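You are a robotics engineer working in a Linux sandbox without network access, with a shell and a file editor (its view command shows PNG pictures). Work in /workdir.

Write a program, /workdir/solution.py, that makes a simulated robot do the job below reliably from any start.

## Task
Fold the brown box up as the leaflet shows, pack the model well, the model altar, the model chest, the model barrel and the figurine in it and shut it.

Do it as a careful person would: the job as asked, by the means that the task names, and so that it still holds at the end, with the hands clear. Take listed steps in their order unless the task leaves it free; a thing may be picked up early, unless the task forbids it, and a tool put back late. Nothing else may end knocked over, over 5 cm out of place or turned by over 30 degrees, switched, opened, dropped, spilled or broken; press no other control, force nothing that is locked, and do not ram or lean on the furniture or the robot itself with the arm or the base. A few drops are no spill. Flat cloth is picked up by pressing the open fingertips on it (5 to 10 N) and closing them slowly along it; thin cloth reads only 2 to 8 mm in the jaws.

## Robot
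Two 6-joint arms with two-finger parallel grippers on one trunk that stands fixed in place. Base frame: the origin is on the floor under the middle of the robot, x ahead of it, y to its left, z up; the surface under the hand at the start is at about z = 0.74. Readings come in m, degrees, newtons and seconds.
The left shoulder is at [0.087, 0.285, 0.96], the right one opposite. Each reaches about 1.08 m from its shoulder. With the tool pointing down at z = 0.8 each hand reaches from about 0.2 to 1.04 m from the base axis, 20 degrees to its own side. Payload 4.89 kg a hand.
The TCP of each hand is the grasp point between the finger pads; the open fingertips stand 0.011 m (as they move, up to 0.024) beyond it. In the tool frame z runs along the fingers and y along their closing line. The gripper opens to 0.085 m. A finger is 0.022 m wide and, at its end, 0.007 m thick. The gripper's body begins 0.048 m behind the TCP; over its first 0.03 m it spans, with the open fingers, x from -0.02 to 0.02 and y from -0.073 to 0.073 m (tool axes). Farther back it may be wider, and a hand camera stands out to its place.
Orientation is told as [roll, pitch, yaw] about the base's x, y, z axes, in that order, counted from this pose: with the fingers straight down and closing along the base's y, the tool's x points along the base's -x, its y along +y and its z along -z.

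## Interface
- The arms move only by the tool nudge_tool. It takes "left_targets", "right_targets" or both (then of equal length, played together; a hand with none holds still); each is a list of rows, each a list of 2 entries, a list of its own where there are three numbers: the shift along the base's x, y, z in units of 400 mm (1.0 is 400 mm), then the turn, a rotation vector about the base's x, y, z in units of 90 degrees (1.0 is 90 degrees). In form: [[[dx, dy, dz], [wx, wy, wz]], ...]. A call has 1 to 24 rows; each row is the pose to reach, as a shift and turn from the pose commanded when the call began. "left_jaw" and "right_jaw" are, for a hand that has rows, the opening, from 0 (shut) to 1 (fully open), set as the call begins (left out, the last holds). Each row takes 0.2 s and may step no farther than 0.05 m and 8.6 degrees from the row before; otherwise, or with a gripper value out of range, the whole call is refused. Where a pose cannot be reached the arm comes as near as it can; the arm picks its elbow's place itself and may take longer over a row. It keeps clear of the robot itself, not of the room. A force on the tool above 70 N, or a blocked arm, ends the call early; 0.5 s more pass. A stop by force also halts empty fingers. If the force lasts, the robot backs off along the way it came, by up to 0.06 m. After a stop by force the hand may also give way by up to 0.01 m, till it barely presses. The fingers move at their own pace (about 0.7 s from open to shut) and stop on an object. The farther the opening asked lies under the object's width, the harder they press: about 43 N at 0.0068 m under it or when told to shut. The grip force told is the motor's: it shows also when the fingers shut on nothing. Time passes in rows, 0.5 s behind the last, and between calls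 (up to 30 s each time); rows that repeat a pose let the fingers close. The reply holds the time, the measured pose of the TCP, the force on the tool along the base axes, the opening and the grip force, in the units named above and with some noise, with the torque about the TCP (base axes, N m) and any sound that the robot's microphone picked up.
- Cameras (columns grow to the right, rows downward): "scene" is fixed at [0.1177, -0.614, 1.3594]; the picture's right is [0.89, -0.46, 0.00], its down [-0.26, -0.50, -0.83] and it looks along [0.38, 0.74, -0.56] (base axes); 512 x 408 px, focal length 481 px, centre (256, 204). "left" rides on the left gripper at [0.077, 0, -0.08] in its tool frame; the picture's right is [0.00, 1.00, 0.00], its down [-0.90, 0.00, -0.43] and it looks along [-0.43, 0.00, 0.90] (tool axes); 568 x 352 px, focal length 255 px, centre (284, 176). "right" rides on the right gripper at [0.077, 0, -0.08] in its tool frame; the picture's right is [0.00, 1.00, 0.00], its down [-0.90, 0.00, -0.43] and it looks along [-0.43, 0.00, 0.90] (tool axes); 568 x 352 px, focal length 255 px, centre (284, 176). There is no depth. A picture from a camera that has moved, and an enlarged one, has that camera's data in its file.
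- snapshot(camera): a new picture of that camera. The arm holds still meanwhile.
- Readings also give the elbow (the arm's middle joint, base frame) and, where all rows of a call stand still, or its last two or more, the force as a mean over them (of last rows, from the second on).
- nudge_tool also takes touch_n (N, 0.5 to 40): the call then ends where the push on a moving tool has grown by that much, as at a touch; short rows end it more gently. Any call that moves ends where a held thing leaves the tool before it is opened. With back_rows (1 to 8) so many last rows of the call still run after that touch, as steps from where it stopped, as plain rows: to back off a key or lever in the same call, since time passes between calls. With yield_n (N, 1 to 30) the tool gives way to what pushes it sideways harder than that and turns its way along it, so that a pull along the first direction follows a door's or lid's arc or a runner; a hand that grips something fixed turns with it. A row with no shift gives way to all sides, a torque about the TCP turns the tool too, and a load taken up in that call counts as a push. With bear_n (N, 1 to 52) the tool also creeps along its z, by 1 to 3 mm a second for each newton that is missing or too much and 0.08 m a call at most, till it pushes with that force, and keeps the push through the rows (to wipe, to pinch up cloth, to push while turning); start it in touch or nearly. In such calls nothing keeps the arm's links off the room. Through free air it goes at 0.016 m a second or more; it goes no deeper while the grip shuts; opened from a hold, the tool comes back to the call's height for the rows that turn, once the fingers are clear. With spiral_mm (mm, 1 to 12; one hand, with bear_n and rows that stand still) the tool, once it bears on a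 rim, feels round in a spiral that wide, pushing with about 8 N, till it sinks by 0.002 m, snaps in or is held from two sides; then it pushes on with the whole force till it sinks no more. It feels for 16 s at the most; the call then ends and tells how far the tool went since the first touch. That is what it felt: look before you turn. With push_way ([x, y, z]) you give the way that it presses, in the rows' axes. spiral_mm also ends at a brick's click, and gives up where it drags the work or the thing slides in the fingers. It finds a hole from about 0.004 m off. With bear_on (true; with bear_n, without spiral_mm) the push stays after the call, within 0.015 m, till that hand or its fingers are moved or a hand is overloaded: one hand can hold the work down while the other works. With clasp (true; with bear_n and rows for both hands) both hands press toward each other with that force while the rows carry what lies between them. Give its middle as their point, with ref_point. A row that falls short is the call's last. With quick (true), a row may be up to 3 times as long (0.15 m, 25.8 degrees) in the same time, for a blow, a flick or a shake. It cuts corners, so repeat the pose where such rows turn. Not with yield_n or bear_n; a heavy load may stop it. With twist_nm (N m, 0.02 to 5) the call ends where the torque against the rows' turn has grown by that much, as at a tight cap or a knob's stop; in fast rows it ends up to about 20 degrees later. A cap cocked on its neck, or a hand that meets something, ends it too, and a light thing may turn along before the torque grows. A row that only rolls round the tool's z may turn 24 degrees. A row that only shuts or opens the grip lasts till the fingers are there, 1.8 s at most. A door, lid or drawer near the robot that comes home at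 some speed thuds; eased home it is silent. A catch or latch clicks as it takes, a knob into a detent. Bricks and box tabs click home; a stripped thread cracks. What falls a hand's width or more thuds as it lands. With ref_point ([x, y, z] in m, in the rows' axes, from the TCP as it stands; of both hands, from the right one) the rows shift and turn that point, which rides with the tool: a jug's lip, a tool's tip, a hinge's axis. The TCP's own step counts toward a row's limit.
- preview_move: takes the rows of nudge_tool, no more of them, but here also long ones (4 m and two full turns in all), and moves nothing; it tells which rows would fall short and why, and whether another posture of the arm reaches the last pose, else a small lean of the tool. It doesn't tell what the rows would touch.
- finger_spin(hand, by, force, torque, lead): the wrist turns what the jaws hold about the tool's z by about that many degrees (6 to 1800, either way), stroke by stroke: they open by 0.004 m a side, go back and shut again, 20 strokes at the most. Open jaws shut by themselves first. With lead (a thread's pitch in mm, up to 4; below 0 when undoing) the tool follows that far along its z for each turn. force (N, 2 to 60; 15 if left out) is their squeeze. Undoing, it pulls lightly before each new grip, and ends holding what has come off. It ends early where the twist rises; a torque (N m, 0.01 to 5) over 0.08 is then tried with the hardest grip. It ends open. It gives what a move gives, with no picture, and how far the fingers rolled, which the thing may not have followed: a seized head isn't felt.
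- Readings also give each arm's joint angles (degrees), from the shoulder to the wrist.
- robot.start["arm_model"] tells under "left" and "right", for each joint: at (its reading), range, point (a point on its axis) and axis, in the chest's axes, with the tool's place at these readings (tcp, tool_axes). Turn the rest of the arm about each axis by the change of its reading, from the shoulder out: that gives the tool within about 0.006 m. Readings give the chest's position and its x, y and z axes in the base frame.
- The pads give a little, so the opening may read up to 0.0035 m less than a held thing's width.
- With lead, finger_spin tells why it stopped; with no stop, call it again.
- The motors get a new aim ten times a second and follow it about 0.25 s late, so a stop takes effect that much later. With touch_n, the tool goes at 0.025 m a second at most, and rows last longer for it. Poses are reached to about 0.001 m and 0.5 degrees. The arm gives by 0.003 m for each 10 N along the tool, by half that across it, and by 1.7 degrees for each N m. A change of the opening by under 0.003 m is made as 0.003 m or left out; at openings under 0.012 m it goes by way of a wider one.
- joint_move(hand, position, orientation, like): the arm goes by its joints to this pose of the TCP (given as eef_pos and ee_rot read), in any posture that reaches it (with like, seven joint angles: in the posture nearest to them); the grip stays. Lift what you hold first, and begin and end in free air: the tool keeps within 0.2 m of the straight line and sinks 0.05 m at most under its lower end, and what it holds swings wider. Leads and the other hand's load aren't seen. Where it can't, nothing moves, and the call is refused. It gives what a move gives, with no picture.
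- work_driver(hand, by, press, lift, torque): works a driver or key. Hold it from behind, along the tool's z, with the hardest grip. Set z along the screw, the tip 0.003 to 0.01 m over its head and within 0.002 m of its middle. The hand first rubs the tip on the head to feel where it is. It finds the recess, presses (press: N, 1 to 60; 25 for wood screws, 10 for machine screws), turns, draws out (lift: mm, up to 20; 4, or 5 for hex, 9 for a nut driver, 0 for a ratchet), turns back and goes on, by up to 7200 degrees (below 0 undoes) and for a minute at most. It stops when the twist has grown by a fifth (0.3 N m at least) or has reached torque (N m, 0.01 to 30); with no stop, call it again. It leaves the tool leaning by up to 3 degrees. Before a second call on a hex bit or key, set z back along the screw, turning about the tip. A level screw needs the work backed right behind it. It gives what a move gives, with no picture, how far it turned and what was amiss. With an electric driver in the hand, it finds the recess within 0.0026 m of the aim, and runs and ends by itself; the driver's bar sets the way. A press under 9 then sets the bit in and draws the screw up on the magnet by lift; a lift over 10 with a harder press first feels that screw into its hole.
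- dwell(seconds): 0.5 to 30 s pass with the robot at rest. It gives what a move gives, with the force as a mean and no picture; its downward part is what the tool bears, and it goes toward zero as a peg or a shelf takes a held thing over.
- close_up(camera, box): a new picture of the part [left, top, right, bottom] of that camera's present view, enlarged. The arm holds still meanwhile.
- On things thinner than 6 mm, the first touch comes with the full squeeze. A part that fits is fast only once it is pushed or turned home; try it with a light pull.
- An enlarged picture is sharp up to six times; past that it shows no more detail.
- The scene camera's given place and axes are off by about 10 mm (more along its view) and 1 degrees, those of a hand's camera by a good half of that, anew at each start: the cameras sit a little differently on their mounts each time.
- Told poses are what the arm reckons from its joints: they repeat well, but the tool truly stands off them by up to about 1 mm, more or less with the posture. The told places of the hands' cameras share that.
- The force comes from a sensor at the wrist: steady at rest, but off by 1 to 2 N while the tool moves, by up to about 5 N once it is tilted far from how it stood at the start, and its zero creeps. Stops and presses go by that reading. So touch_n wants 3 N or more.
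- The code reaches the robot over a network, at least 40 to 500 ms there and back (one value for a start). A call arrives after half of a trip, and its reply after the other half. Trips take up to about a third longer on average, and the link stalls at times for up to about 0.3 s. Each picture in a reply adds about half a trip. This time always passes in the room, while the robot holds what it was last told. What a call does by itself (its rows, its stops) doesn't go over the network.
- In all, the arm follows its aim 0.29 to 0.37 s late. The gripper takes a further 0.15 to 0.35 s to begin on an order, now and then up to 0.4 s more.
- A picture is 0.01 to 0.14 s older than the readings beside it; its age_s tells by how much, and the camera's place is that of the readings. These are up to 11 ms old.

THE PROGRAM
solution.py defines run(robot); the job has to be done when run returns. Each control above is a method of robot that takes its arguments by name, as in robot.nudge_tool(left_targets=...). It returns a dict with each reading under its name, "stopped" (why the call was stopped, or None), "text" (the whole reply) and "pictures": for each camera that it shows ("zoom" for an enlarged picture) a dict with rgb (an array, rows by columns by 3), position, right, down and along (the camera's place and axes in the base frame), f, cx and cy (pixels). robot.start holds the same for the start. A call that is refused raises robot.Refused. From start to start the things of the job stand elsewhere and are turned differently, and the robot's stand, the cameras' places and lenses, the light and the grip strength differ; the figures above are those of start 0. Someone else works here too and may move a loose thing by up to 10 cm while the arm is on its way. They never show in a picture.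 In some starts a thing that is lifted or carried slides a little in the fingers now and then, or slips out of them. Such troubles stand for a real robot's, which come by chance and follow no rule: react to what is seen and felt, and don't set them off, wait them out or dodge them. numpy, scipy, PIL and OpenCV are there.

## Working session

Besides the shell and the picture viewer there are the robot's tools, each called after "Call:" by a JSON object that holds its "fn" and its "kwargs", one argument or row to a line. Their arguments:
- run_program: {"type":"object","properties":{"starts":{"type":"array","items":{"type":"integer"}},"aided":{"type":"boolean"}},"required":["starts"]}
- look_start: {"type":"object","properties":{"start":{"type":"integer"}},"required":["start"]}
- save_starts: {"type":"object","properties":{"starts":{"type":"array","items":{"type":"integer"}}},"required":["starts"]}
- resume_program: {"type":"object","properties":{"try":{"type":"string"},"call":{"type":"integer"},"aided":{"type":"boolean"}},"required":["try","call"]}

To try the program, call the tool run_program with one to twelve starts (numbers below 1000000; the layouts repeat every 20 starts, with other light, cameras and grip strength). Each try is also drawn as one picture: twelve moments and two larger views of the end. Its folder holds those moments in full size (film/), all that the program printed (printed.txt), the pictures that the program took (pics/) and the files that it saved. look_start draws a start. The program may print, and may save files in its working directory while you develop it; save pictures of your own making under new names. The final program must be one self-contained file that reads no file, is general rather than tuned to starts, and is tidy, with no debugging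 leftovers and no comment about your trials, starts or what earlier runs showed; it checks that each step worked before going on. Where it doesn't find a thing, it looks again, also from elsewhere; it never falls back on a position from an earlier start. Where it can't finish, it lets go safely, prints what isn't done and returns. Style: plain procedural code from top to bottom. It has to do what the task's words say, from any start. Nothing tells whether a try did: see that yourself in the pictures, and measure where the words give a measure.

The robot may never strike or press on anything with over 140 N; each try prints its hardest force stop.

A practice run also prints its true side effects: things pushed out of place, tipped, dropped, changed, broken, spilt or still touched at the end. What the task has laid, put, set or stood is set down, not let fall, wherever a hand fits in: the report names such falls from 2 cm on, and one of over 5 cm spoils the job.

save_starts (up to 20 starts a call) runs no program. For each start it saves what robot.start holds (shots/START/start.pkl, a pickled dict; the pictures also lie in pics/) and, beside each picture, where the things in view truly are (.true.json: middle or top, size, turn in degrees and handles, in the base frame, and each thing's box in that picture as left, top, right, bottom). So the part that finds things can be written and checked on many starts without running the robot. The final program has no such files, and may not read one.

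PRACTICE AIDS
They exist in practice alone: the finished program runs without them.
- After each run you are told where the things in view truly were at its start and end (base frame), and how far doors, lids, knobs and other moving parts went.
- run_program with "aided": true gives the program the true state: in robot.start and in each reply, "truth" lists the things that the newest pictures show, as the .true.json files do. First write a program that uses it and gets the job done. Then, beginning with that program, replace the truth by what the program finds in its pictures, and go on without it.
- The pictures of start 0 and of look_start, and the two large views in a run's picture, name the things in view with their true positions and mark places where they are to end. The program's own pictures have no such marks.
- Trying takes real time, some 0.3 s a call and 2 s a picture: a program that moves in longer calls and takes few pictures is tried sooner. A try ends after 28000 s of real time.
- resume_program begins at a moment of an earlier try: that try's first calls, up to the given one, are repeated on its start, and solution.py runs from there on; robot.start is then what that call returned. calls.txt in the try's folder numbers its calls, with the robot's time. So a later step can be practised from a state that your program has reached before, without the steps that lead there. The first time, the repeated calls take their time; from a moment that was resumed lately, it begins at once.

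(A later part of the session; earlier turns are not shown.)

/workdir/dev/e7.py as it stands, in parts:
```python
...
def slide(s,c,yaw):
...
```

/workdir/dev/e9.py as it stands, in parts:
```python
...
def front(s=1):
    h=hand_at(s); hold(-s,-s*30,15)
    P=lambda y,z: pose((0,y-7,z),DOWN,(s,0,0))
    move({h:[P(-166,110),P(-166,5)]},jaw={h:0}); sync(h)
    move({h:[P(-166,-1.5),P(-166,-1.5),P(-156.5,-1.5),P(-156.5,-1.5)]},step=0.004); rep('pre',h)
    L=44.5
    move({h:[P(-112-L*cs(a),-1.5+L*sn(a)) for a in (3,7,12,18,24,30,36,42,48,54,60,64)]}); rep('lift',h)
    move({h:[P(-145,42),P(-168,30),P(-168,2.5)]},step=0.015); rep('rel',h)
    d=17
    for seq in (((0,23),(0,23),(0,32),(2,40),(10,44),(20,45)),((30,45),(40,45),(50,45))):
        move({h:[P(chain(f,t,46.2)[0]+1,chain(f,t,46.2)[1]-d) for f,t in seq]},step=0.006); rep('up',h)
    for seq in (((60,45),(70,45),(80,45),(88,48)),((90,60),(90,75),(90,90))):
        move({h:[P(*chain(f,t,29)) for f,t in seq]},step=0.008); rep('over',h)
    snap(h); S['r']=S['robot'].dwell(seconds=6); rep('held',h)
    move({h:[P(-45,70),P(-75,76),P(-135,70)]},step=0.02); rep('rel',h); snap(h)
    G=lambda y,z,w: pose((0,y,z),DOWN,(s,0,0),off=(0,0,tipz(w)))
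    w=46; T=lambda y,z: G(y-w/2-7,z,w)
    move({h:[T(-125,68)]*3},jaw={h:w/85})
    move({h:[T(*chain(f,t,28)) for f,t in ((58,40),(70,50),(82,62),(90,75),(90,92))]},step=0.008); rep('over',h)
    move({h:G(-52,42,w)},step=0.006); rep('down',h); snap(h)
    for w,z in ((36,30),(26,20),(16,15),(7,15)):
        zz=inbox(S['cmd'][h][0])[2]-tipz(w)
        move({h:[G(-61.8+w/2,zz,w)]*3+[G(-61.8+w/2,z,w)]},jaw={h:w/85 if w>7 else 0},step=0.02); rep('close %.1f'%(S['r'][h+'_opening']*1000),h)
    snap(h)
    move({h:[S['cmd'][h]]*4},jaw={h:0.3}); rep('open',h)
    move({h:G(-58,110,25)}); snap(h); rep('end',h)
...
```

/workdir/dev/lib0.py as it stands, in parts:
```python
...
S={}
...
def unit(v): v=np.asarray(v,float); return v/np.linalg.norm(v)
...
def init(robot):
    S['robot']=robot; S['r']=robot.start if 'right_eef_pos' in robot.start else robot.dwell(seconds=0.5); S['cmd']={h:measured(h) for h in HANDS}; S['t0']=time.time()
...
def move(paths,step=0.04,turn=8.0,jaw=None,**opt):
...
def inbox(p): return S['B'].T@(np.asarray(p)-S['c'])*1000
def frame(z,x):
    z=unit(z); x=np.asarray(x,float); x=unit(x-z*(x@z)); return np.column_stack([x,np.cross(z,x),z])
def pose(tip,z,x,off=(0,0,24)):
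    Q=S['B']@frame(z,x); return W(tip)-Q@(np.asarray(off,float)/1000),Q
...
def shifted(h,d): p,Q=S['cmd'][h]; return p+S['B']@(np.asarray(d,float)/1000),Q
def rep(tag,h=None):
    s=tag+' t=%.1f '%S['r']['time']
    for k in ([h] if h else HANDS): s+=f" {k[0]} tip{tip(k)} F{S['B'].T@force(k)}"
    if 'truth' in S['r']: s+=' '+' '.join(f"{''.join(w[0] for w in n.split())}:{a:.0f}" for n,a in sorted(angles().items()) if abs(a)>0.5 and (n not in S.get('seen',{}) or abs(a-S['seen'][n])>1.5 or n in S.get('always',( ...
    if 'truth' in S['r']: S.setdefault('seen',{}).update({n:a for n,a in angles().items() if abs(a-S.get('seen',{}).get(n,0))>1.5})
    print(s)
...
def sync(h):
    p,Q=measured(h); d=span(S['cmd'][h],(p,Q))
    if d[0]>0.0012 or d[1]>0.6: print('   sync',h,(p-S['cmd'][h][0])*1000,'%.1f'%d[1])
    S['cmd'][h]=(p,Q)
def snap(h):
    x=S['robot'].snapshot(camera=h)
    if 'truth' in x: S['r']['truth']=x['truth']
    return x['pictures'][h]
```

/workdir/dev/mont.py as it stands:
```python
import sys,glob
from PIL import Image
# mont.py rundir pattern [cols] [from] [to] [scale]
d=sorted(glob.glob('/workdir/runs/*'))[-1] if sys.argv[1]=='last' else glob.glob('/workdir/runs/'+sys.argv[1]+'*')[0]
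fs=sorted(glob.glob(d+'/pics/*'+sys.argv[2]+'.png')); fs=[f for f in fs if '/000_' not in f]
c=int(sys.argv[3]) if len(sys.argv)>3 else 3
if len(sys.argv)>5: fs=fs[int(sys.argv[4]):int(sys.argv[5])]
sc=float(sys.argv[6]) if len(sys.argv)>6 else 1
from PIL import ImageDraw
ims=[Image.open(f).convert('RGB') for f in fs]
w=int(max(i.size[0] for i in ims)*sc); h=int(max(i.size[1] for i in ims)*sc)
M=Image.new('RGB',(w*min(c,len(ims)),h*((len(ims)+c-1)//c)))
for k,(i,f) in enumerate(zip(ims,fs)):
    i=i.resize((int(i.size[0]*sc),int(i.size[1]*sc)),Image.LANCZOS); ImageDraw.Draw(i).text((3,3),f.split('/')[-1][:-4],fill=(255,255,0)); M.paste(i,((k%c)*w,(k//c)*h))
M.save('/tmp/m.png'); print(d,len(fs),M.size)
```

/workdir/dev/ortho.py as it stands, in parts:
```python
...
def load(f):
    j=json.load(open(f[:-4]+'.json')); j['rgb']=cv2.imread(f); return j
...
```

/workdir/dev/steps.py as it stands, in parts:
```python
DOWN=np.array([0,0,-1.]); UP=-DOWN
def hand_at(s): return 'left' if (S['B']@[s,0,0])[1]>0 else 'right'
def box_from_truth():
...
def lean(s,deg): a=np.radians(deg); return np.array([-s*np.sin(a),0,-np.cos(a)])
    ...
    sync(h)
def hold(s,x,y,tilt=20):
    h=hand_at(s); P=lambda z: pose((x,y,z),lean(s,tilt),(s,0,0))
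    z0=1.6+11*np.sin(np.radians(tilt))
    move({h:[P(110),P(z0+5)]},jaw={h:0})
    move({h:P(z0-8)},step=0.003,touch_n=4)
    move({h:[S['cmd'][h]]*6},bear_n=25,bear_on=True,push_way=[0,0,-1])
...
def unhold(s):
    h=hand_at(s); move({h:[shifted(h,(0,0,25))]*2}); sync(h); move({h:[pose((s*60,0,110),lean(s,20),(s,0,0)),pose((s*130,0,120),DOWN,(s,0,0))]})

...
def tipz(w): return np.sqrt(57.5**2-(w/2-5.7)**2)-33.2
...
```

Call:
{"fn": "resume_program", "kwargs": {
  "try": "016_start4",
  "call": 78,
  "aided": true
}}

```text
start 4: the program ran to its end; ended at 278 s after 28 calls; force stops 1, the hardest at 81 N; side effects: post box is still touched; picture: runs/020_start4/film.png
truly, at the start (base frame, m): brown box middle [0.536, -0.048, 0.741], turned -96.0 degrees; model well middle [0.466, -0.22, 0.749], turned 74.0 degrees; brown box inside top [0.538, -0.048, 0.742], turned -96.0 degrees; model altar middle [0.702, 0.112, 0.75], turned -170.0 degrees; model chest middle [0.698, -0.25, 0.751], turned -126.0 degrees; model barrel middle [0.76, 0.11, 0.752], turned 173.0 degrees; figurine middle [0.67, 0.176, 0.753], turned -166.0 degrees; brown box left side middle [0.547, 0.052, 0.741], turned to -0.0 degrees (shut 90.0, open 0.0); brown box left back ear middle [0.631, 0.043, 0.741], turned to 0.0 degrees (shut 90.0, open 0.0); brown box left front ear middle [0.46, 0.061, 0.741], turned to -0.0 degrees (shut 90.0, open 0.0); crypt wall tile middle [0.565, -0.385, 0.771], turned -87.0 degrees; crypt corner tile middle [0.65, -0.385, 0.777], turned -86.0 degrees; brown box right back ear middle [0.61, -0.157, 0.741], turned to 0.0 degrees (shut 90.0, open 0.0); brown box left lid wing middle [0.713, 0.024, 0.741], turned to 0.0 degrees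 (shut 90.0, open 0.0); brown box right side middle [0.526, -0.148, 0.741], turned to -0.0 degrees (shut 90.0, open 0.0); brown box right lid wing middle [0.695, -0.155, 0.741], turned to 0.0 degrees (shut 90.0, open 0.0)
truly, at the end (base frame, m): brown box middle [0.612, -0.051, 0.741], turned -88.0 degrees; model well middle [0.466, -0.22, 0.749], turned 74.0 degrees; brown box inside top [0.613, -0.05, 0.742], turned -88.0 degrees; model altar middle [0.702, 0.112, 0.75], turned -170.0 degrees; model chest middle [0.698, -0.25, 0.751], turned -126.0 degrees; model barrel middle [0.76, 0.11, 0.752], turned 173.0 degrees; figurine middle [0.67, 0.176, 0.753], turned -166.0 degrees; brown box left side middle [0.608, 0.029, 0.765], turned to 82.5 degrees (shut 90.0, open 0.0); brown box left back ear middle [0.669, 0.005, 0.769], turned to 86.4 degrees (shut 90.0, open 0.0); brown box inner wall middle [0.52, -0.054, 0.803], turned to 58.3 degrees (shut 90.0, open 0.0); brown box left front ear middle [0.55, -0.002, 0.769], turned to 86.5 degrees (shut 90.0, open 0.0); brown box wall top middle [0.515, -0.054, 0.778], turned to 2.9 degrees (shut 90.0, open 0.0); brown box back wall middle [0.696, -0.047, 0.741], turned to 0.0 degrees (shut 90.0, open 0.0); brown box front wall middle [0.534, -0.054, 0.759], turned to 45.2 degrees (shut 90.0, open 0.0); brown box right front ear middle [0.554, -0.103, 0.769], turned to 86.5 degrees (shut 90.0, open 0.0); brown box right back ear middle [0.672, -0.101, 0.768], turned to 87.8 degrees (shut 90.0, open 0.0)
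truly, parts that move: brown box left side turns from 90 (shut) to 0 (open) degrees: -0 at the start, -0 to 84.9 on the way, 82.5 at the end; brown box left back ear turns from 90 (shut) to 0 (open) degrees: 0 at the start, 0 to 87.7 on the way, 86.4 at the end; brown box left front ear turns from 90 (shut) to 0 (open) degrees: -0 at the start, -0 to 88.3 on the way, 86.5 at the end; brown box right back ear turns from 90 (shut) to 0 (open) degrees: 0 at the start, 0 to 88 on the way, 87.8 at the end; brown box left lid wing turns from 90 (shut) to 0 (open) degrees: 0 at the start, 0 to 0 on the way, 0 at the end; brown box right side turns from 90 (shut) to 0 (open) degrees: -0 at the start, -0 to 83 on the way, 82.9 at the end; brown box right lid wing turns from 90 (shut) to 0 (open) degrees: 0 at the start, 0 to 0 on the way, 0 at the end; brown box right front ear turns from 90 (shut) to 0 (open) degrees: 86.9 at the start, 86 to 88.4 on the way, 86.5 at the end
box [600. -52. 740.] -90.0
pre t=227.5  r tip[  -0.4 -167.1    0. ] F[  0.6 -11.3   6.7] lbe:88 lfe:87 ls:82 rbe:88 rfe:87
lift t=230.8  r tip[  -0.  -140.3   41.4] F[ 3.  -7.7  9. ] iw:52 wt:10
rel t=232.7  r tip[  -0.3 -175.6    2.7] F[-0.6 -0.1  0. ] iw:22 wt:1
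up t=236.1  r tip[  -0.5 -137.2   45.7] F[-1.2 -1.9 -0.6] fw:15 iw:47 wt:12
up t=238.8  r tip[ -0.2 -97.   72.9] F[-1.  -1.6  0.4] fw:47 iw:46 wt:12
over t=241.2  r tip[ -0.2 -55.7  81.3] F[  3.2 -30.1  20.3] fw:80 iw:34 wt:9
   >> ['stopped in row 5 (right hand): the force on the tool passed its limit at 81 N (the readings are from after the']
over t=242.9  r tip[  0.1 -50.2  80.8] F[ 1.7 -3.6  1.6] fw:83 iw:32 wt:6
held t=250.0  r tip[  0.  -50.3  80.6] F[ 0.4 -3.8  2.4] fw:82 iw:32 wt:6
rel t=252.3  r tip[  -0.2 -141.8   70.7] F[-0.4  0.3 -0.2] fw:44 iw:24 wt:3
over t=258.8  r tip[ -1.1 -59.3  54.4] F[-0.4 -7.8  8.9] fw:83 iw:32 wt:6
down t=260.2  r tip[ -1.6 -53.4  48.6] F[  0.4 -15.8  21.2] fw:80 iw:37 wt:8
close 44.9 t=262.3  r tip[ -0.9 -42.2  33.4] F[-1.4 -0.4  9. ] fw:80 iw:94 wt:10
close 44.5 t=264.9  r tip[ -1.  -48.   22.1] F[ 0.5 -1.2  5.7] fw:76 iw:96 ls:84 wt:11
close 46.0 t=266.6  r tip[ -0.9 -52.1  18.2] F[1.1 0.6 5.7] fw:71 iw:98 wt:11
close 46.0 t=268.2  r tip[ -0.2 -57.3  17.1] F[-0.2  0.6  4.4] fw:66 iw:99 wt:11
open t=275.5  r tip[ -0.5 -57.1  18.6] F[-0.1 -0.5  3.7] fw:66 iw:100 wt:11
   >> ['stopped in row 3 (right hand): the held thing left the tool; the commanded pose is now the measured one']
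end t=277.2  r tip[ -0.4 -57.7  88. ] F[-0.3 -0.6 -0.6] fw:45 iw:58 wt:3
```

```bash
cd /workdir; python3 - <<'E'
s=open('dev/steps.py').read()
s=s.replace("""def hold(s,x,y,tilt=20):
    h=hand_at(s); P=lambda z: pose((x,y,z),lean(s,tilt),(s,0,0))
    z0=1.6+11*np.sin(np.radians(tilt))""","""def hold(s,x,y,tilt=20,back=0,xdir=None):
    h=hand_at(s); zz=unit(lean(s,tilt)+np.array([0,-np.tan(np.radians(back)),0])); xdir=xdir or (s,0,0)
    P=lambda z: pose((x,y,z),zz,xdir); F=frame(zz,xdir)
    z0=1.6+11*abs(F[2,0])+7*abs(F[2,1])""")
open('dev/steps.py','w').write(s)
s=open('dev/e9.py').read()
s=s.replace("hold(-s,-s*30,15)","hold(-s,-s*22,24,20,10,(0,1,0))")
s=s.replace("    d=17\n","    d=17; P=lambda y,z: pose((s*25,y-7,z),DOWN,(s,0,0)); move({h:P(-168,2.5)})\n").replace("G=lambda y,z,w: pose((0,y,z)","G=lambda y,z,w: pose((s*25,y,z)")
open('dev/e9.py','w').write(s)
E
cat dev/lib0.py dev/steps.py dev/e9.py > solution.py
```

```text
(no output)
```

Call:
{"fn": "resume_program", "kwargs": {
  "try": "016_start4",
  "call": 78,
  "aided": true
}}

```text
start 4: the program ran to its end; ended at 284 s after 29 calls; force stops 0; side effects: post box is still touched; post box left side is still touched; picture: runs/021_start4/film.png
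truly, at the start (base frame, m): brown box middle [0.536, -0.048, 0.741], turned -96.0 degrees; model well middle [0.466, -0.22, 0.749], turned 74.0 degrees; brown box inside top [0.538, -0.048, 0.742], turned -96.0 degrees; model altar middle [0.702, 0.112, 0.75], turned -170.0 degrees; model chest middle [0.698, -0.25, 0.751], turned -126.0 degrees; model barrel middle [0.76, 0.11, 0.752], turned 173.0 degrees; figurine middle [0.67, 0.176, 0.753], turned -166.0 degrees; brown box left side middle [0.547, 0.052, 0.741], turned to -0.0 degrees (shut 90.0, open 0.0); brown box left back ear middle [0.631, 0.043, 0.741], turned to 0.0 degrees (shut 90.0, open 0.0); brown box left front ear middle [0.46, 0.061, 0.741], turned to -0.0 degrees (shut 90.0, open 0.0); crypt wall tile middle [0.565, -0.385, 0.771], turned -87.0 degrees; crypt corner tile middle [0.65, -0.385, 0.777], turned -86.0 degrees; brown box right back ear middle [0.61, -0.157, 0.741], turned to 0.0 degrees (shut 90.0, open 0.0); brown box left lid wing middle [0.713, 0.024, 0.741], turned to 0.0 degrees (shut 90.0, open 0.0); brown box right side middle [0.526, -0.148, 0.741], turned to -0.0 degrees (shut 90.0, open 0.0); brown box right lid wing middle [0.695, -0.155, 0.741], turned to 0.0 degrees (shut 90.0, open 0.0)
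truly, at the end (base frame, m): brown box middle [0.605, -0.052, 0.741], turned -90.0 degrees; model well middle [0.466, -0.22, 0.749], turned 74.0 degrees; brown box inside top [0.606, -0.052, 0.742], turned -90.0 degrees; model altar middle [0.702, 0.112, 0.75], turned -170.0 degrees; model chest middle [0.698, -0.25, 0.751], turned -126.0 degrees; model barrel middle [0.76, 0.11, 0.752], turned 173.0 degrees; figurine middle [0.67, 0.176, 0.753], turned -166.0 degrees; brown box left back ear middle [0.663, 0.005, 0.771], turned to 87.6 degrees (shut 90.0, open 0.0); brown box left side middle [0.604, 0.031, 0.765], turned to 74.4 degrees (shut 90.0, open 0.0); brown box inner wall middle [0.514, -0.052, 0.807], turned to 46.9 degrees (shut 90.0, open 0.0); brown box back wall middle [0.69, -0.052, 0.741], turned to 0.2 degrees (shut 90.0, open 0.0); brown box wall top middle [0.512, -0.052, 0.781], turned to 2.2 degrees (shut 90.0, open 0.0); brown box right back ear middle [0.663, -0.105, 0.769], turned to 87.9 degrees (shut 90.0, open 0.0); brown box left front ear middle [0.545, 0.002, 0.772], turned to 87.3 degrees (shut 90.0, open 0.0); brown box right front ear middle [0.545, -0.103, 0.769], turned to 87.1 degrees (shut 90.0, open 0.0); brown box front wall middle [0.529, -0.052, 0.76], turned to 50.9 degrees (shut 90.0, open 0.0)
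truly, parts that move: brown box left side turns from 90 (shut) to 0 (open) degrees: -0 at the start, -0 to 82.3 on the way, 74.4 at the end; brown box left back ear turns from 90 (shut) to 0 (open) degrees: 0 at the start, 0 to 87.7 on the way, 87.6 at the end; brown box left front ear turns from 90 (shut) to 0 (open) degrees: -0 at the start, -0 to 102.8 on the way, 87.3 at the end; brown box right back ear turns from 90 (shut) to 0 (open) degrees: 0 at the start, 0 to 88 on the way, 87.9 at the end; brown box left lid wing turns from 90 (shut) to 0 (open) degrees: 0 at the start, 0 to 0 on the way, 0 at the end; brown box right side turns from 90 (shut) to 0 (open) degrees: -0 at the start, -0 to 83 on the way, 82 at the end; brown box right lid wing turns from 90 (shut) to 0 (open) degrees: 0 at the start, 0 to 0 on the way, 0 at the end; brown box right front ear turns from 90 (shut) to 0 (open) degrees: 86.9 at the start, 86.9 to 108.6 on the way, 87.1 at the end
box [600. -52. 740.] -90.0
   sync right [-1.3  0.1  0.9] 0.1
pre t=230.2  r tip[   0.  -165.9    0. ] F[  0.6 -11.4   6.6] lbe:88 lfe:87 ls:74 rbe:88 rs:83
lift t=233.5  r tip[   0.2 -138.6   41.5] F[ 2.3 -8.2 10.2] iw:55 rfe:87 wt:8
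rel t=235.3  r tip[  -0.2 -174.3    1.7] F[-0.6 -0.1 -0.1] iw:24 wt:1
up t=239.9  r tip[  25.  -136.    44.7] F[ 0.3 -1.7 -0.8] fw:16 iw:46 wt:10
up t=242.6  r tip[ 24.7 -95.5  71.9] F[-1.3 -1.8 -0.1] fw:46 iw:48 wt:11
over t=245.0  r tip[ 24.7 -46.4  75.4] F[-0.6 -1.1  2.4] fw:82 iw:45 wt:10
over t=247.1  r tip[ 25.  -30.4  62.3] F[ 1.1  1.8 16.1] fw:92 iw:61 lfe:103 ls:76 rfe:109 wt:12
held t=254.2  r tip[ 24.8 -31.9  58.9] F[0.2 0.5 9.2] fw:90 iw:72 ls:78 rfe:91 wt:12
rel t=256.7  r tip[  25.4 -141.2   70.1] F[-0.4  0.1 -0.2] fw:50 iw:40 lfe:87 ls:74 rfe:87 wt:2
over t=263.9  r tip[ 24.9 -55.8  54.2] F[-1.2  1.4  6.7] fw:81 iw:71 ls:76 wt:8
down t=265.3  r tip[ 24.8 -49.5  42.3] F[-0.2  1.5  5.6] fw:80 iw:73 wt:8
close 45.6 t=267.3  r tip[ 24.2 -42.3  32.1] F[-0.3 -0.7  7. ] fw:90 iw:70 lfe:100 rfe:90 wt:8
   >> ['stopped in row 4 (right hand): the held thing left the tool; the commanded pose is now the measured one']
close 46.0 t=269.6  r tip[ 24.4 -44.9  25.9] F[ 0.2 -0.6  4.5] fw:86 iw:73 lfe:96 wt:9
   >> ['stopped in row 3 (right hand): the held thing left the tool; the commanded pose is now the measured one']
close 42.4 t=271.3  r tip[ 24.6 -51.9  29.3] F[ 0.2 -0.3  3.5] fw:80 iw:77 lfe:89 rfe:88 wt:9
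   >> ['stopped in row 4 (right hand): the held thing left the tool; the commanded pose is now the measured one']
close 54.9 t=274.1  r tip[ 24.5 -55.   21.4] F[-0.1  1.4  6.7] fw:82 iw:81 lfe:94 wt:8
open t=282.6  r tip[ 24.6 -52.3  28.5] F[-0.2 -0.8  4.3] fw:81 iw:81 wt:8
   >> ['stopped in row 3 (right hand): the held thing left the tool; the commanded pose is now the measured one']
end t=283.9  r tip[ 24.9 -58.3  93.8] F[-0.6 -0.2 -0.6] fw:51 iw:47 lfe:87 wt:2
```

```bash
cd /workdir; cat > dev/e9.py <<'E'
sn=lambda a: np.sin(np.radians(a)); cs=lambda a: np.cos(np.radians(a))
def chain(fw,wt,iw,r):
    a=fw+wt+iw
    y=-60.6-48.9*cs(fw)-5.3*cs(fw+wt)-r*cs(a)-0.8*sn(a)
    z=0.8+48.9*sn(fw)+5.3*sn(fw+wt)+r*sn(a)-0.8*cs(a)
    return y,z
def front1(s=1):
    h=hand_at(s); hold(-s,-s*22,15,10,20,(0,1,0))
    P=lambda y,z: pose((s*10,y-7,z),DOWN,(s,0,0))
    move({h:[P(-166,110),P(-166,5)]},jaw={h:0}); sync(h)
    move({h:[P(-166,-1.5),P(-166,-1.5),P(-157,-1.5),P(-157,-1.5)]},step=0.004); rep('pre',h)
    L=45
    move({h:[P(-112-L*cs(a),-1.5+L*sn(a)) for a in (3,7,12,18,24,30,36,42,48,54,60,63)]}); rep('lift',h)
    move({h:[P(-145,42),P(-168,30),P(-168,2.5)]},step=0.015); rep('rel',h)
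    d=17
    move({h:[P(chain(f,a,b,46.2)[0]+1,chain(f,a,b,46.2)[1]-d) for f,a,b in ((0,2,21),(0,2,21),(0,4,28),(2,7,33),(10,9,35),(20,10,35),(30,10,35),(40,10,35),(50,10,35))]},step=0.008); rep('up',h)
    move({h:[P(*chain(f,10,38,29)) for f in (60,70,80,86)]},step=0.008); rep('over',h)
    move({h:[P(-75,78),P(-135,70)]},step=0.02); rep('rel',h); snap(h)
def front2(s=1):
    h=hand_at(s)
    G=lambda y,z,w: pose((s*30,y,z),DOWN,(s,0,0),off=(0,0,tipz(w)))
    w=30; T=lambda y,z: G(y-w/2-7,z,w)
    move({h:[T(-120,56)]*3},jaw={h:w/85})
    move({h:[T(*chain(f,8,30,13)) for f in (45,55,65,75,85,90)]},step=0.008); rep('up',h)
    for seq in (((20,35),(35,38)),((45,45),)):
        move({h:[T(*chain(90,a,b,13)) for a,b in seq]},step=0.004); rep('over',h)
    move({h:G(-57,48,w)},step=0.004); rep('flat',h); snap(h)
    move({h:G(-57,38,w)},step=0.004); rep('down',h); snap(h)
    for w,z in ((20,25),(13,18),(7,18)):
        zz=inbox(S['cmd'][h][0])[2]-tipz(w)
        move({h:[G(-61.8+w/2,zz,w)]*3},jaw={h:w/85 if w>7 else 0},step=0.02); rep('close %.1f'%(S['r'][h+'_opening']*1000),h)
        move({h:G(-61.8+w/2,z,w)},step=0.005); rep('down',h)
    snap(h)
    move({h:[S['cmd'][h]]*4},jaw={h:0.3}); rep('open',h)
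    move({h:G(-58,110,25)}); snap(h); rep('end',h)
def run(robot):
    init(robot); S['r']=dict(S['r']); 
    snap('right'); box_from_truth(); S['c'][0]=0.6015
    S['always']=('front wall','wall top','inner wall'); front1(); front2()
E
cat dev/lib0.py dev/steps.py dev/e9.py > solution.py
```

```text
(no output)
```

Call:
{"fn": "resume_program", "kwargs": {
  "try": "016_start4",
  "call": 78,
  "aided": true
}}

```text
start 4: the program ran to its end; ended at 277 s after 30 calls; force stops 0; side effects: post box is still touched; picture: runs/022_start4/film.png
truly, at the start (base frame, m): brown box middle [0.536, -0.048, 0.741], turned -96.0 degrees; model well middle [0.466, -0.22, 0.749], turned 74.0 degrees; brown box inside top [0.538, -0.048, 0.742], turned -96.0 degrees; model altar middle [0.702, 0.112, 0.75], turned -170.0 degrees; model chest middle [0.698, -0.25, 0.751], turned -126.0 degrees; model barrel middle [0.76, 0.11, 0.752], turned 173.0 degrees; figurine middle [0.67, 0.176, 0.753], turned -166.0 degrees; brown box left side middle [0.547, 0.052, 0.741], turned to -0.0 degrees (shut 90.0, open 0.0); brown box left back ear middle [0.631, 0.043, 0.741], turned to 0.0 degrees (shut 90.0, open 0.0); brown box left front ear middle [0.46, 0.061, 0.741], turned to -0.0 degrees (shut 90.0, open 0.0); crypt wall tile middle [0.565, -0.385, 0.771], turned -87.0 degrees; crypt corner tile middle [0.65, -0.385, 0.777], turned -86.0 degrees; brown box right back ear middle [0.61, -0.157, 0.741], turned to 0.0 degrees (shut 90.0, open 0.0); brown box left lid wing middle [0.713, 0.024, 0.741], turned to 0.0 degrees (shut 90.0, open 0.0); brown box right side middle [0.526, -0.148, 0.741], turned to -0.0 degrees (shut 90.0, open 0.0); brown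 box right lid wing middle [0.695, -0.155, 0.741], turned to 0.0 degrees (shut 90.0, open 0.0)
truly, at the end (base frame, m): brown box middle [0.604, -0.053, 0.741], turned -90.0 degrees; model well middle [0.466, -0.22, 0.749], turned 74.0 degrees; brown box inside top [0.605, -0.053, 0.742], turned -90.0 degrees; model altar middle [0.702, 0.112, 0.75], turned -170.0 degrees; model chest middle [0.698, -0.25, 0.751], turned -126.0 degrees; model barrel middle [0.76, 0.11, 0.752], turned 173.0 degrees; figurine middle [0.67, 0.176, 0.753], turned -166.0 degrees; brown box left back ear middle [0.663, 0.0, 0.768], turned to 87.7 degrees (shut 90.0, open 0.0); brown box left side middle [0.604, 0.027, 0.765], turned to 82.5 degrees (shut 90.0, open 0.0); brown box inner wall middle [0.515, -0.052, 0.807], turned to 49.6 degrees (shut 90.0, open 0.0); brown box back wall middle [0.689, -0.053, 0.741], turned to 0.2 degrees (shut 90.0, open 0.0); brown box left front ear middle [0.545, -0.002, 0.769], turned to 87.3 degrees (shut 90.0, open 0.0); brown box right back ear middle [0.662, -0.105, 0.768], turned to 87.9 degrees (shut 90.0, open 0.0); brown box wall top middle [0.51, -0.052, 0.781], turned to 4.1 degrees (shut 90.0, open 0.0); brown box right front ear middle [0.544, -0.103, 0.769], turned to 87.1 degrees (shut 90.0, open 0.0); brown box front wall middle [0.527, -0.052, 0.76], turned to 50.4 degrees (shut 90.0, open 0.0)
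truly, parts that move: brown box left side turns from 90 (shut) to 0 (open) degrees: -0 at the start, -0 to 82.8 on the way, 82.5 at the end; brown box left back ear turns from 90 (shut) to 0 (open) degrees: 0 at the start, 0 to 87.7 on the way, 87.7 at the end; brown box left front ear turns from 90 (shut) to 0 (open) degrees: -0 at the start, -0 to 97.1 on the way, 87.3 at the end; brown box right back ear turns from 90 (shut) to 0 (open) degrees: 0 at the start, 0 to 88 on the way, 87.9 at the end; brown box left lid wing turns from 90 (shut) to 0 (open) degrees: 0 at the start, 0 to 0 on the way, 0 at the end; brown box right side turns from 90 (shut) to 0 (open) degrees: -0 at the start, -0 to 83 on the way, 82.9 at the end; brown box right lid wing turns from 90 (shut) to 0 (open) degrees: 0 at the start, 0 to 0 on the way, 0 at the end; brown box right front ear turns from 90 (shut) to 0 (open) degrees: 86.9 at the start, 86.9 to 97.7 on the way, 87.1 at the end
box [600. -52. 740.] -90.0
pre t=230.4  r tip[  10.3 -166.8    0. ] F[ 0.1 -9.1  4.7] lbe:88 lfe:87 ls:82 rbe:88 rs:83
lift t=233.7  r tip[  10.8 -141.2   40.9] F[ 2.3 -7.8  7.9] iw:50 rfe:87 wt:10
rel t=235.6  r tip[  10.2 -175.1    2.8] F[-0.4  0.3  0.1] iw:21
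up t=240.6  r tip[  9.8 -97.3  72.4] F[ 0.6 -2.1  0.8] fw:48 iw:43 wt:12
over t=243.9  r tip[ 10.1 -50.1  76.6] F[-0.8 -1.   1.2] fw:83 iw:39 wt:10
rel t=246.0  r tip[  10.  -141.5   69.3] F[-0.3 -0.2 -0.6] fw:41 iw:23 wt:2
up t=251.7  r tip[ 30.2 -74.3  64.4] F[ 0.8 -1.8  1. ] fw:91 iw:28 lfe:91 rfe:90 wt:5
over t=253.4  r tip[ 29.9 -65.7  60.2] F[ 0.3 -0.9  6.3] fw:91 iw:41 lfe:97 rfe:98 wt:11
over t=254.6  r tip[ 29.4 -64.6  57.1] F[ 0.1 -0.4  7.9] fw:91 iw:44 wt:13
flat t=256.8  r tip[ 29.6 -55.1  49.6] F[-1.1  0.   6.2] fw:89 iw:54 lfe:90 rfe:90 wt:17
down t=258.6  r tip[ 29.5 -56.   38.9] F[-1.8 -0.1  4.8] fw:80 iw:68 lfe:88 rfe:88 wt:16
close 29.6 t=260.5  r tip[ 29.5 -50.5  39.4] F[-1.8 -0.6  4.9] fw:89 iw:63 lfe:90 rfe:90 wt:12
down t=261.9  r tip[ 29.3 -50.8  28. ] F[-0.5 -0.2  8.5] fw:88 iw:78 wt:15
close 34.5 t=263.4  r tip[ 29.5 -54.1  26.9] F[-0.5 -0.1  5.6] fw:84 iw:83 wt:15
down t=264.7  r tip[ 29.5 -53.7  21.6] F[-1.7  0.1  7.7] fw:84 iw:90 wt:15
   >> ['stopped in row 3 (right hand): the held thing left the tool; the commanded pose is now the measured one']
close 35.2 t=266.3  r tip[ 29.4 -54.6  23. ] F[ 1.  -0.9  4.6] fw:83 iw:90 wt:14
   >> ['stopped in row 2 (right hand): the held thing left the tool; the commanded pose is now the measured one']
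down t=268.1  r tip[ 29.4 -55.7  23. ] F[ 1.3 -0.8  4.8] fw:81 iw:92 wt:13
open t=275.4  r tip[ 29.6 -55.6  24.6] F[ 1.  -0.9  3.2] fw:82 iw:90 wt:12
   >> ['stopped in row 3 (right hand): the held thing left the tool; the commanded pose is now the measured one']
end t=276.6  r tip[ 29.9 -58.3  94.4] F[-0.7 -0.4 -0.8] fw:50 iw:50 lfe:87 rfe:87 wt:4
```

```bash
cd /workdir; python3 dev/mont.py last right 2 1 5; ls runs/022_start4/film
```

```text
/workdir/runs/022_start4 4 (1136, 704)
00_213s.png
01_213s.png
02_225s.png
03_225s.png
04_241s.png
05_241s.png
06_253s.png
07_253s.png
08_268s.png
09_268s.png
10_277s.png
11_277s.png
```

View /tmp/m.png

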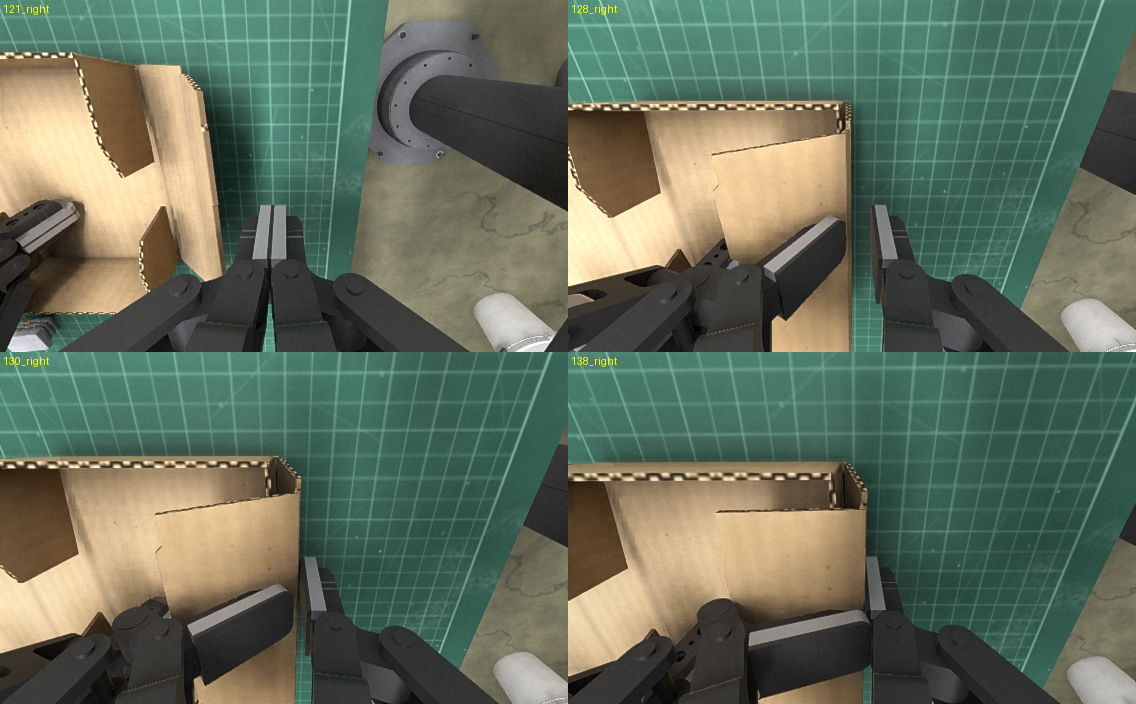

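```bash
cd /workdir
python3 - <<'E'
s=open('dev/e9.py').read()
a=s.index("def front2"); b=s.index("def run")
s=s[:a]+'''def front2(s=1):
    h=hand_at(s); P=lambda y,z: pose((s*30,y-7,z),DOWN,(s,0,0))
    move({h:[P(-120,54)]+[P(*chain(f,8,30,13)) for f in (45,55,65,75,85,90)]},step=0.008); rep('up',h)
    for seq in (((20,32),(35,35)),((50,40),)):
        move({h:[P(*chain(90,a,b,13)) for a,b in seq]},step=0.004); rep('over',h)
    for y,z in ((-31,48),(-31,43),(-31,37),(-31,31)):
        move({h:P(y,z)},step=0.004); rep('down',h)
    snap(h); S['r']=S['robot'].dwell(seconds=6); rep('held',h)
    move({h:[P(-31,55),P(-50,75),P(-110,90)]},step=0.02); rep('rel',h); snap(h)
def front3(s=1):
    h=hand_at(s)
    O=lambda y,z,t,w: pose((s*30,y+w/2*cs(t),z+w/2*sn(t)),(0,sn(t),-cs(t)),(s,0,0),off=(0,0,tipz(w)))
    w=32
    move({h:[O(-125,62,35,w)]*3},jaw={h:w/85})
    for y,z,t in ((-111,52,35),(-86,44,35),(-71,38,35),(-62,32,35),(-62,27,20),(-62,22,8)):
        move({h:O(y,z,t,w)},step=0.006,turn=4); rep('in %.1f'%(S['r'][h+'_opening']*1000),h)
    snap(h)
    for w in (20,12,7):
        move({h:[O(-62,18,0,w)]*3},jaw={h:w/85 if w>7 else 0},step=0.02); rep('close %.1f'%(S['r'][h+'_opening']*1000),h)
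    snap(h)
    move({h:[S['cmd'][h]]*4},jaw={h:0.3}); rep('open',h)
    move({h:O(-62,110,0,7)}); snap(h); rep('end',h)
'''+s[b:].replace("front1(); front2()","front2(); front3()")
open('dev/e9.py','w').write(s)
E
cat dev/lib0.py dev/steps.py dev/e9.py > solution.py; grep -n "" runs/022_start4/calls.txt | sed -n '86,93p'
```

```text
86:86 235.6 s nudge_tool
87:87 240.6 s nudge_tool
88:88 243.9 s nudge_tool
89:89 246.0 s nudge_tool
90:90 246.3 s snapshot
91:91 248.4 s nudge_tool
92:92 251.7 s nudge_tool
93:93 253.4 s nudge_tool
```

Call:
{"fn": "resume_program", "kwargs": {
  "try": "022_start4",
  "call": 89,
  "aided": true
}}

```text
start 4: the program ran to its end; ended at 290 s after 27 calls; force stops 0; side effects: post box is still touched; picture: runs/023_start4/film.png
truly, at the start (base frame, m): brown box middle [0.536, -0.048, 0.741], turned -96.0 degrees; model well middle [0.466, -0.22, 0.749], turned 74.0 degrees; brown box inside top [0.538, -0.048, 0.742], turned -96.0 degrees; model altar middle [0.702, 0.112, 0.75], turned -170.0 degrees; model chest middle [0.698, -0.25, 0.751], turned -126.0 degrees; model barrel middle [0.76, 0.11, 0.752], turned 173.0 degrees; figurine middle [0.67, 0.176, 0.753], turned -166.0 degrees; brown box left side middle [0.547, 0.052, 0.741], turned to -0.0 degrees (shut 90.0, open 0.0); brown box left back ear middle [0.631, 0.043, 0.741], turned to 0.0 degrees (shut 90.0, open 0.0); brown box left front ear middle [0.46, 0.061, 0.741], turned to -0.0 degrees (shut 90.0, open 0.0); crypt wall tile middle [0.565, -0.385, 0.771], turned -87.0 degrees; crypt corner tile middle [0.65, -0.385, 0.777], turned -86.0 degrees; brown box right back ear middle [0.61, -0.157, 0.741], turned to 0.0 degrees (shut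 90.0, open 0.0); brown box left lid wing middle [0.713, 0.024, 0.741], turned to 0.0 degrees (shut 90.0, open 0.0); brown box right side middle [0.526, -0.148, 0.741], turned to -0.0 degrees (shut 90.0, open 0.0); brown box right lid wing middle [0.695, -0.155, 0.741], turned to 0.0 degrees (shut 90.0, open 0.0)
truly, at the end (base frame, m): brown box middle [0.601, -0.053, 0.741], turned -91.0 degrees; model well middle [0.466, -0.22, 0.749], turned 74.0 degrees; brown box inside top [0.603, -0.053, 0.742], turned -91.0 degrees; model altar middle [0.702, 0.112, 0.75], turned -170.0 degrees; model chest middle [0.698, -0.25, 0.751], turned -126.0 degrees; model barrel middle [0.76, 0.11, 0.752], turned 173.0 degrees; figurine middle [0.67, 0.176, 0.753], turned -166.0 degrees; brown box left back ear middle [0.661, -0.004, 0.766], turned to 87.6 degrees (shut 90.0, open 0.0); brown box left side middle [0.603, 0.024, 0.766], turned to 88.7 degrees (shut 90.0, open 0.0); brown box back wall middle [0.686, -0.054, 0.741], turned to 0.2 degrees (shut 90.0, open 0.0); brown box inner wall middle [0.547, -0.051, 0.767], turned to 101.7 degrees (shut 90.0, open 0.0); brown box right back ear middle [0.659, -0.104, 0.766], turned to 87.9 degrees (shut 90.0, open 0.0); brown box left front ear middle [0.544, -0.004, 0.766], turned to 89.6 degrees (shut 90.0, open 0.0); brown box front wall middle [0.54, -0.051, 0.766], turned to 89.5 degrees (shut 90.0, open 0.0); brown box wall top middle [0.543, -0.051, 0.79], turned to 77.3 degrees (shut 90.0, open 0.0); brown box right side middle [0.6, -0.129, 0.766], turned to 88.7 degrees (shut 90.0, open 0.0)
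truly, parts that move: brown box left side turns from 90 (shut) to 0 (open) degrees: -0 at the start, -0 to 90 on the way, 88.7 at the end; brown box left back ear turns from 90 (shut) to 0 (open) degrees: 0 at the start, 0 to 87.7 on the way, 87.6 at the end; brown box left front ear turns from 90 (shut) to 0 (open) degrees: -0 at the start, -0 to 127.7 on the way, 89.6 at the end; brown box right back ear turns from 90 (shut) to 0 (open) degrees: 0 at the start, 0 to 88 on the way, 87.9 at the end; brown box left lid wing turns from 90 (shut) to 0 (open) degrees: 0 at the start, 0 to 0 on the way, 0 at the end; brown box right side turns from 90 (shut) to 0 (open) degrees: -0 at the start, -0 to 90 on the way, 88.7 at the end; brown box right lid wing turns from 90 (shut) to 0 (open) degrees: 0 at the start, 0 to 0 on the way, 0 at the end; brown box right front ear turns from 90 (shut) to 0 (open) degrees: 86.9 at the start, 86.9 to 127.7 on the way, 89.6 at the end
box [604.  -52.2 740. ] -90.0
up t=250.4  r tip[ 30.  -59.7  66. ] F[-0.6 -1.2  1.4] fw:90 iw:27 lbe:88 lfe:90 ls:82 rbe:88 rfe:90 wt:5
over t=252.1  r tip[ 29.9 -52.3  61.6] F[-0.3 -2.5  4.8] fw:91 iw:40 lfe:98 rfe:99 wt:12
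over t=253.4  r tip[ 30.1 -49.6  58.4] F[-0.1 -0.7  9.5] fw:92 iw:49 rfe:100 wt:19
down t=255.0  r tip[ 29.9 -39.   54.6] F[-0.4 -9.4 16.3] fw:95 iw:36 lfe:122 rfe:122 rs:81 wt:46
down t=256.3  r tip[ 29.9 -38.7  54.2] F[  1.7 -10.   25.9] fw:95 iw:30 wt:51
down t=257.5  r tip[ 29.9 -38.4  53.8] F[  3.2 -13.   38.8] fw:95 iw:23 lfe:123 rfe:123 wt:57
down t=258.8  r tip[ 29.9 -38.2  53.4] F[  4.4 -15.8  50.4] fw:95 iw:16 wt:62
held t=265.9  r tip[ 29.8 -37.9  52.4] F[  4.3 -14.9  48.7] fw:94 iw:10 lfe:128 rfe:128 rs:83 wt:70
rel t=268.4  r tip[  30.2 -116.5   90.6] F[-0.3  0.3 -0.7] fw:54 iw:24 lfe:87 rfe:87 wt:39
in 32.0 t=272.4  r tip[ 30.3 -97.8  61.1] F[-0.9 -1.3  0. ] fw:54 iw:24 wt:39
in 32.0 t=274.3  r tip[ 30.1 -72.8  52.9] F[-1.1 -1.7  1.5] fw:64 iw:30 wt:52
in 32.0 t=275.7  r tip[ 30.  -57.4  47.6] F[ 0.2 -1.5  1.4] fw:76 iw:33 wt:58
in 32.4 t=277.0  r tip[ 30.  -48.9  42.2] F[-1.4 -1.5  3.4] fw:84 iw:38 lfe:96 ls:85 rfe:96 wt:60
in 32.4 t=278.6  r tip[ 29.9 -47.1  32.8] F[-1.4 -0.5  2.7] fw:90 iw:44 lfe:93 ls:88 rfe:93 rs:88 wt:78
in 32.4 t=280.1  r tip[ 30.2 -45.6  23.7] F[0.1 0.3 2.1] fw:88 iw:44 lfe:90 rfe:90 wt:92
close 21.2 t=281.9  r tip[ 29.8 -51.   18.4] F[-0.7  4.8  0.6] fw:89 iw:63 ls:90 rs:90 wt:98
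close 17.9 t=283.3  r tip[ 29.3 -52.5  18.9] F[-0.4 10.4 -0.4] fw:89 iw:67 wt:95
close 10.8 t=285.6  r tip[ 29.  -56.9  20.7] F[-0.5  3.2  6.1] fw:89 iw:102 wt:72
open t=288.5  r tip[ 29.2 -58.5  20.7] F[-0.3  0.2 -0.5] fw:90 iw:102 wt:77
end t=289.9  r tip[ 30.2 -58.4 111. ] F[-0.2  0.  -0.8] fw:90 iw:102 wt:77
```

```bash
cd /workdir
python3 dev/mont.py last right 2 3 7; tail -12 runs/023_start4/calls.txt; grep -ril "click" runs/023_start4 | head; python3 - <<'E'
import pickle
s=pickle.load(open('shots/4/start.pkl','rb')); print(list(s.keys()))
E
```

```text
/workdir/runs/023_start4 3 (1136, 704)
105 275.7 s nudge_tool
106 277.0 s nudge_tool
107 278.6 s nudge_tool
108 280.1 s nudge_tool
109 280.3 s snapshot
110 281.9 s nudge_tool
111 283.3 s nudge_tool
112 285.6 s nudge_tool
113 285.9 s snapshot
114 288.5 s nudge_tool
115 289.9 s nudge_tool
116 290.2 s snapshot
['stopped', 'text', 'time', 'left_eef_pos', 'left_ee_rot', 'left_force', 'left_moment', 'left_opening', 'left_gripper_force', 'left_joint angles', 'left_elbow', 'right_eef_pos', 'right_ee_rot', 'right_force', 'right_moment', 'right_opening', 'right_gripper_force', 'right_joint angles', 'right_elbow', 'chest position', 'chest axes', 'pictures', 'arm_model']
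```

View /tmp/m.png

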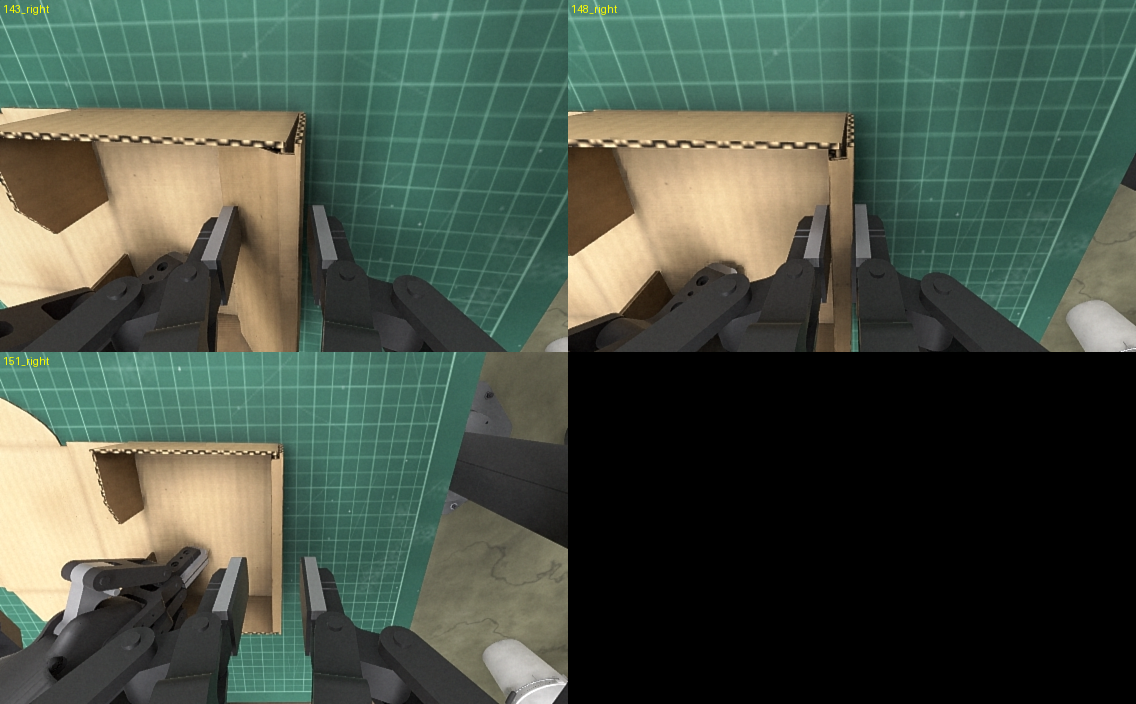

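```bash
cd /workdir; python3 - <<'E'
s=open('dev/e7.py').read()
open('dev/slide.py','w').write(s[:s.index('def front')])
E
cat > dev/e10.py <<'E'
def fold2(h,H,n,L,top,xdir,dwell=8):
    H=np.array([H[0],H[1],0.]); n=np.array([n[0],n[1],0.]); off=11 if abs(n@np.array(xdir))>0.5 else 7
    P=lambda d,z: pose(H+n*(d+off)+UP*z,DOWN,xdir)
    move({h:[P(L+5,110),P(L+5,5)]},jaw={h:0}); sync(h)
    R=L-3.5
    move({h:[P(L+5,-1.5),P(L+5,-1.5),P(R,-1.5),P(R,-1.5)]},step=0.004); rep('pre',h)
    move({h:[P(R*cs(a),-1.5+R*sn(a)) for a in (3,7,12,18,24,30,36,42,48,54,60)]}); rep('lift',h)
    move({h:[P(L*cs(60)+12,R*sn(60)),P(L+5,L*sn(30)),P(L+5,2.5)]},step=0.015); rep('rel',h)
    d=L*sn(26)-2.5; r=L-11
    path=[P(L*cs(26)-1,2.5)]*2+[P(L*cs(a)-1,min(L*sn(a)-d,r)) for a in range(34,91,8)]
    move({h:path},step=0.008); rep('up',h)
    A=lambda a: P(r*cs(a)+0.8*sn(a),0.8+r*sn(a)-0.8*cs(a))
    move({h:[A(a) for a in np.linspace(98,top,8)]},step=0.008)
    S['r']=S['robot'].dwell(seconds=dwell); rep('over',h)
    move({h:[A(a) for a in np.linspace(top,90,4)]+[P(L*cs(60)+3,r+3),P(L*cs(60)+3,110)]}); rep('set',h)
def run(robot):
    init(robot); S['r']=dict(S['r']); 
    snap('right'); box_from_truth(); unhold(-1)
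    slide(1,(0.50,-0.05),-90)
    for s in (1,-1):
        hold(-s,-s*25,165); fold2(hand_at(s),(s*72.2,180),(s,0),35.8,135,(s,0,0))
        move({hand_at(s):pose((s*130,165,120),DOWN,(s,0,0))}); snap(hand_at(s))
        h=hand_at(-s); move({h:[shifted(h,(0,0,25))]*2}); sync(h); move({h:[pose((-s*40,165,110),lean(-s,20),(-s,0,0)),pose((-s*130,165,120),DOWN,(-s,0,0))]})
    hold(-1,-22,140,10,-20,(0,-1,0)); fold2('right',(20,221.6),(0,1),39.4,160,(1,0,0)); snap('right')
    h='left'; move({h:[shifted(h,(0,0,25))]*2}); sync(h); move({h:pose((-130,140,120),DOWN,(-1,0,0))}); snap('left')
E
cat dev/lib0.py dev/steps.py dev/slide.py dev/e10.py > solution.py
```

```text
(no output)
```

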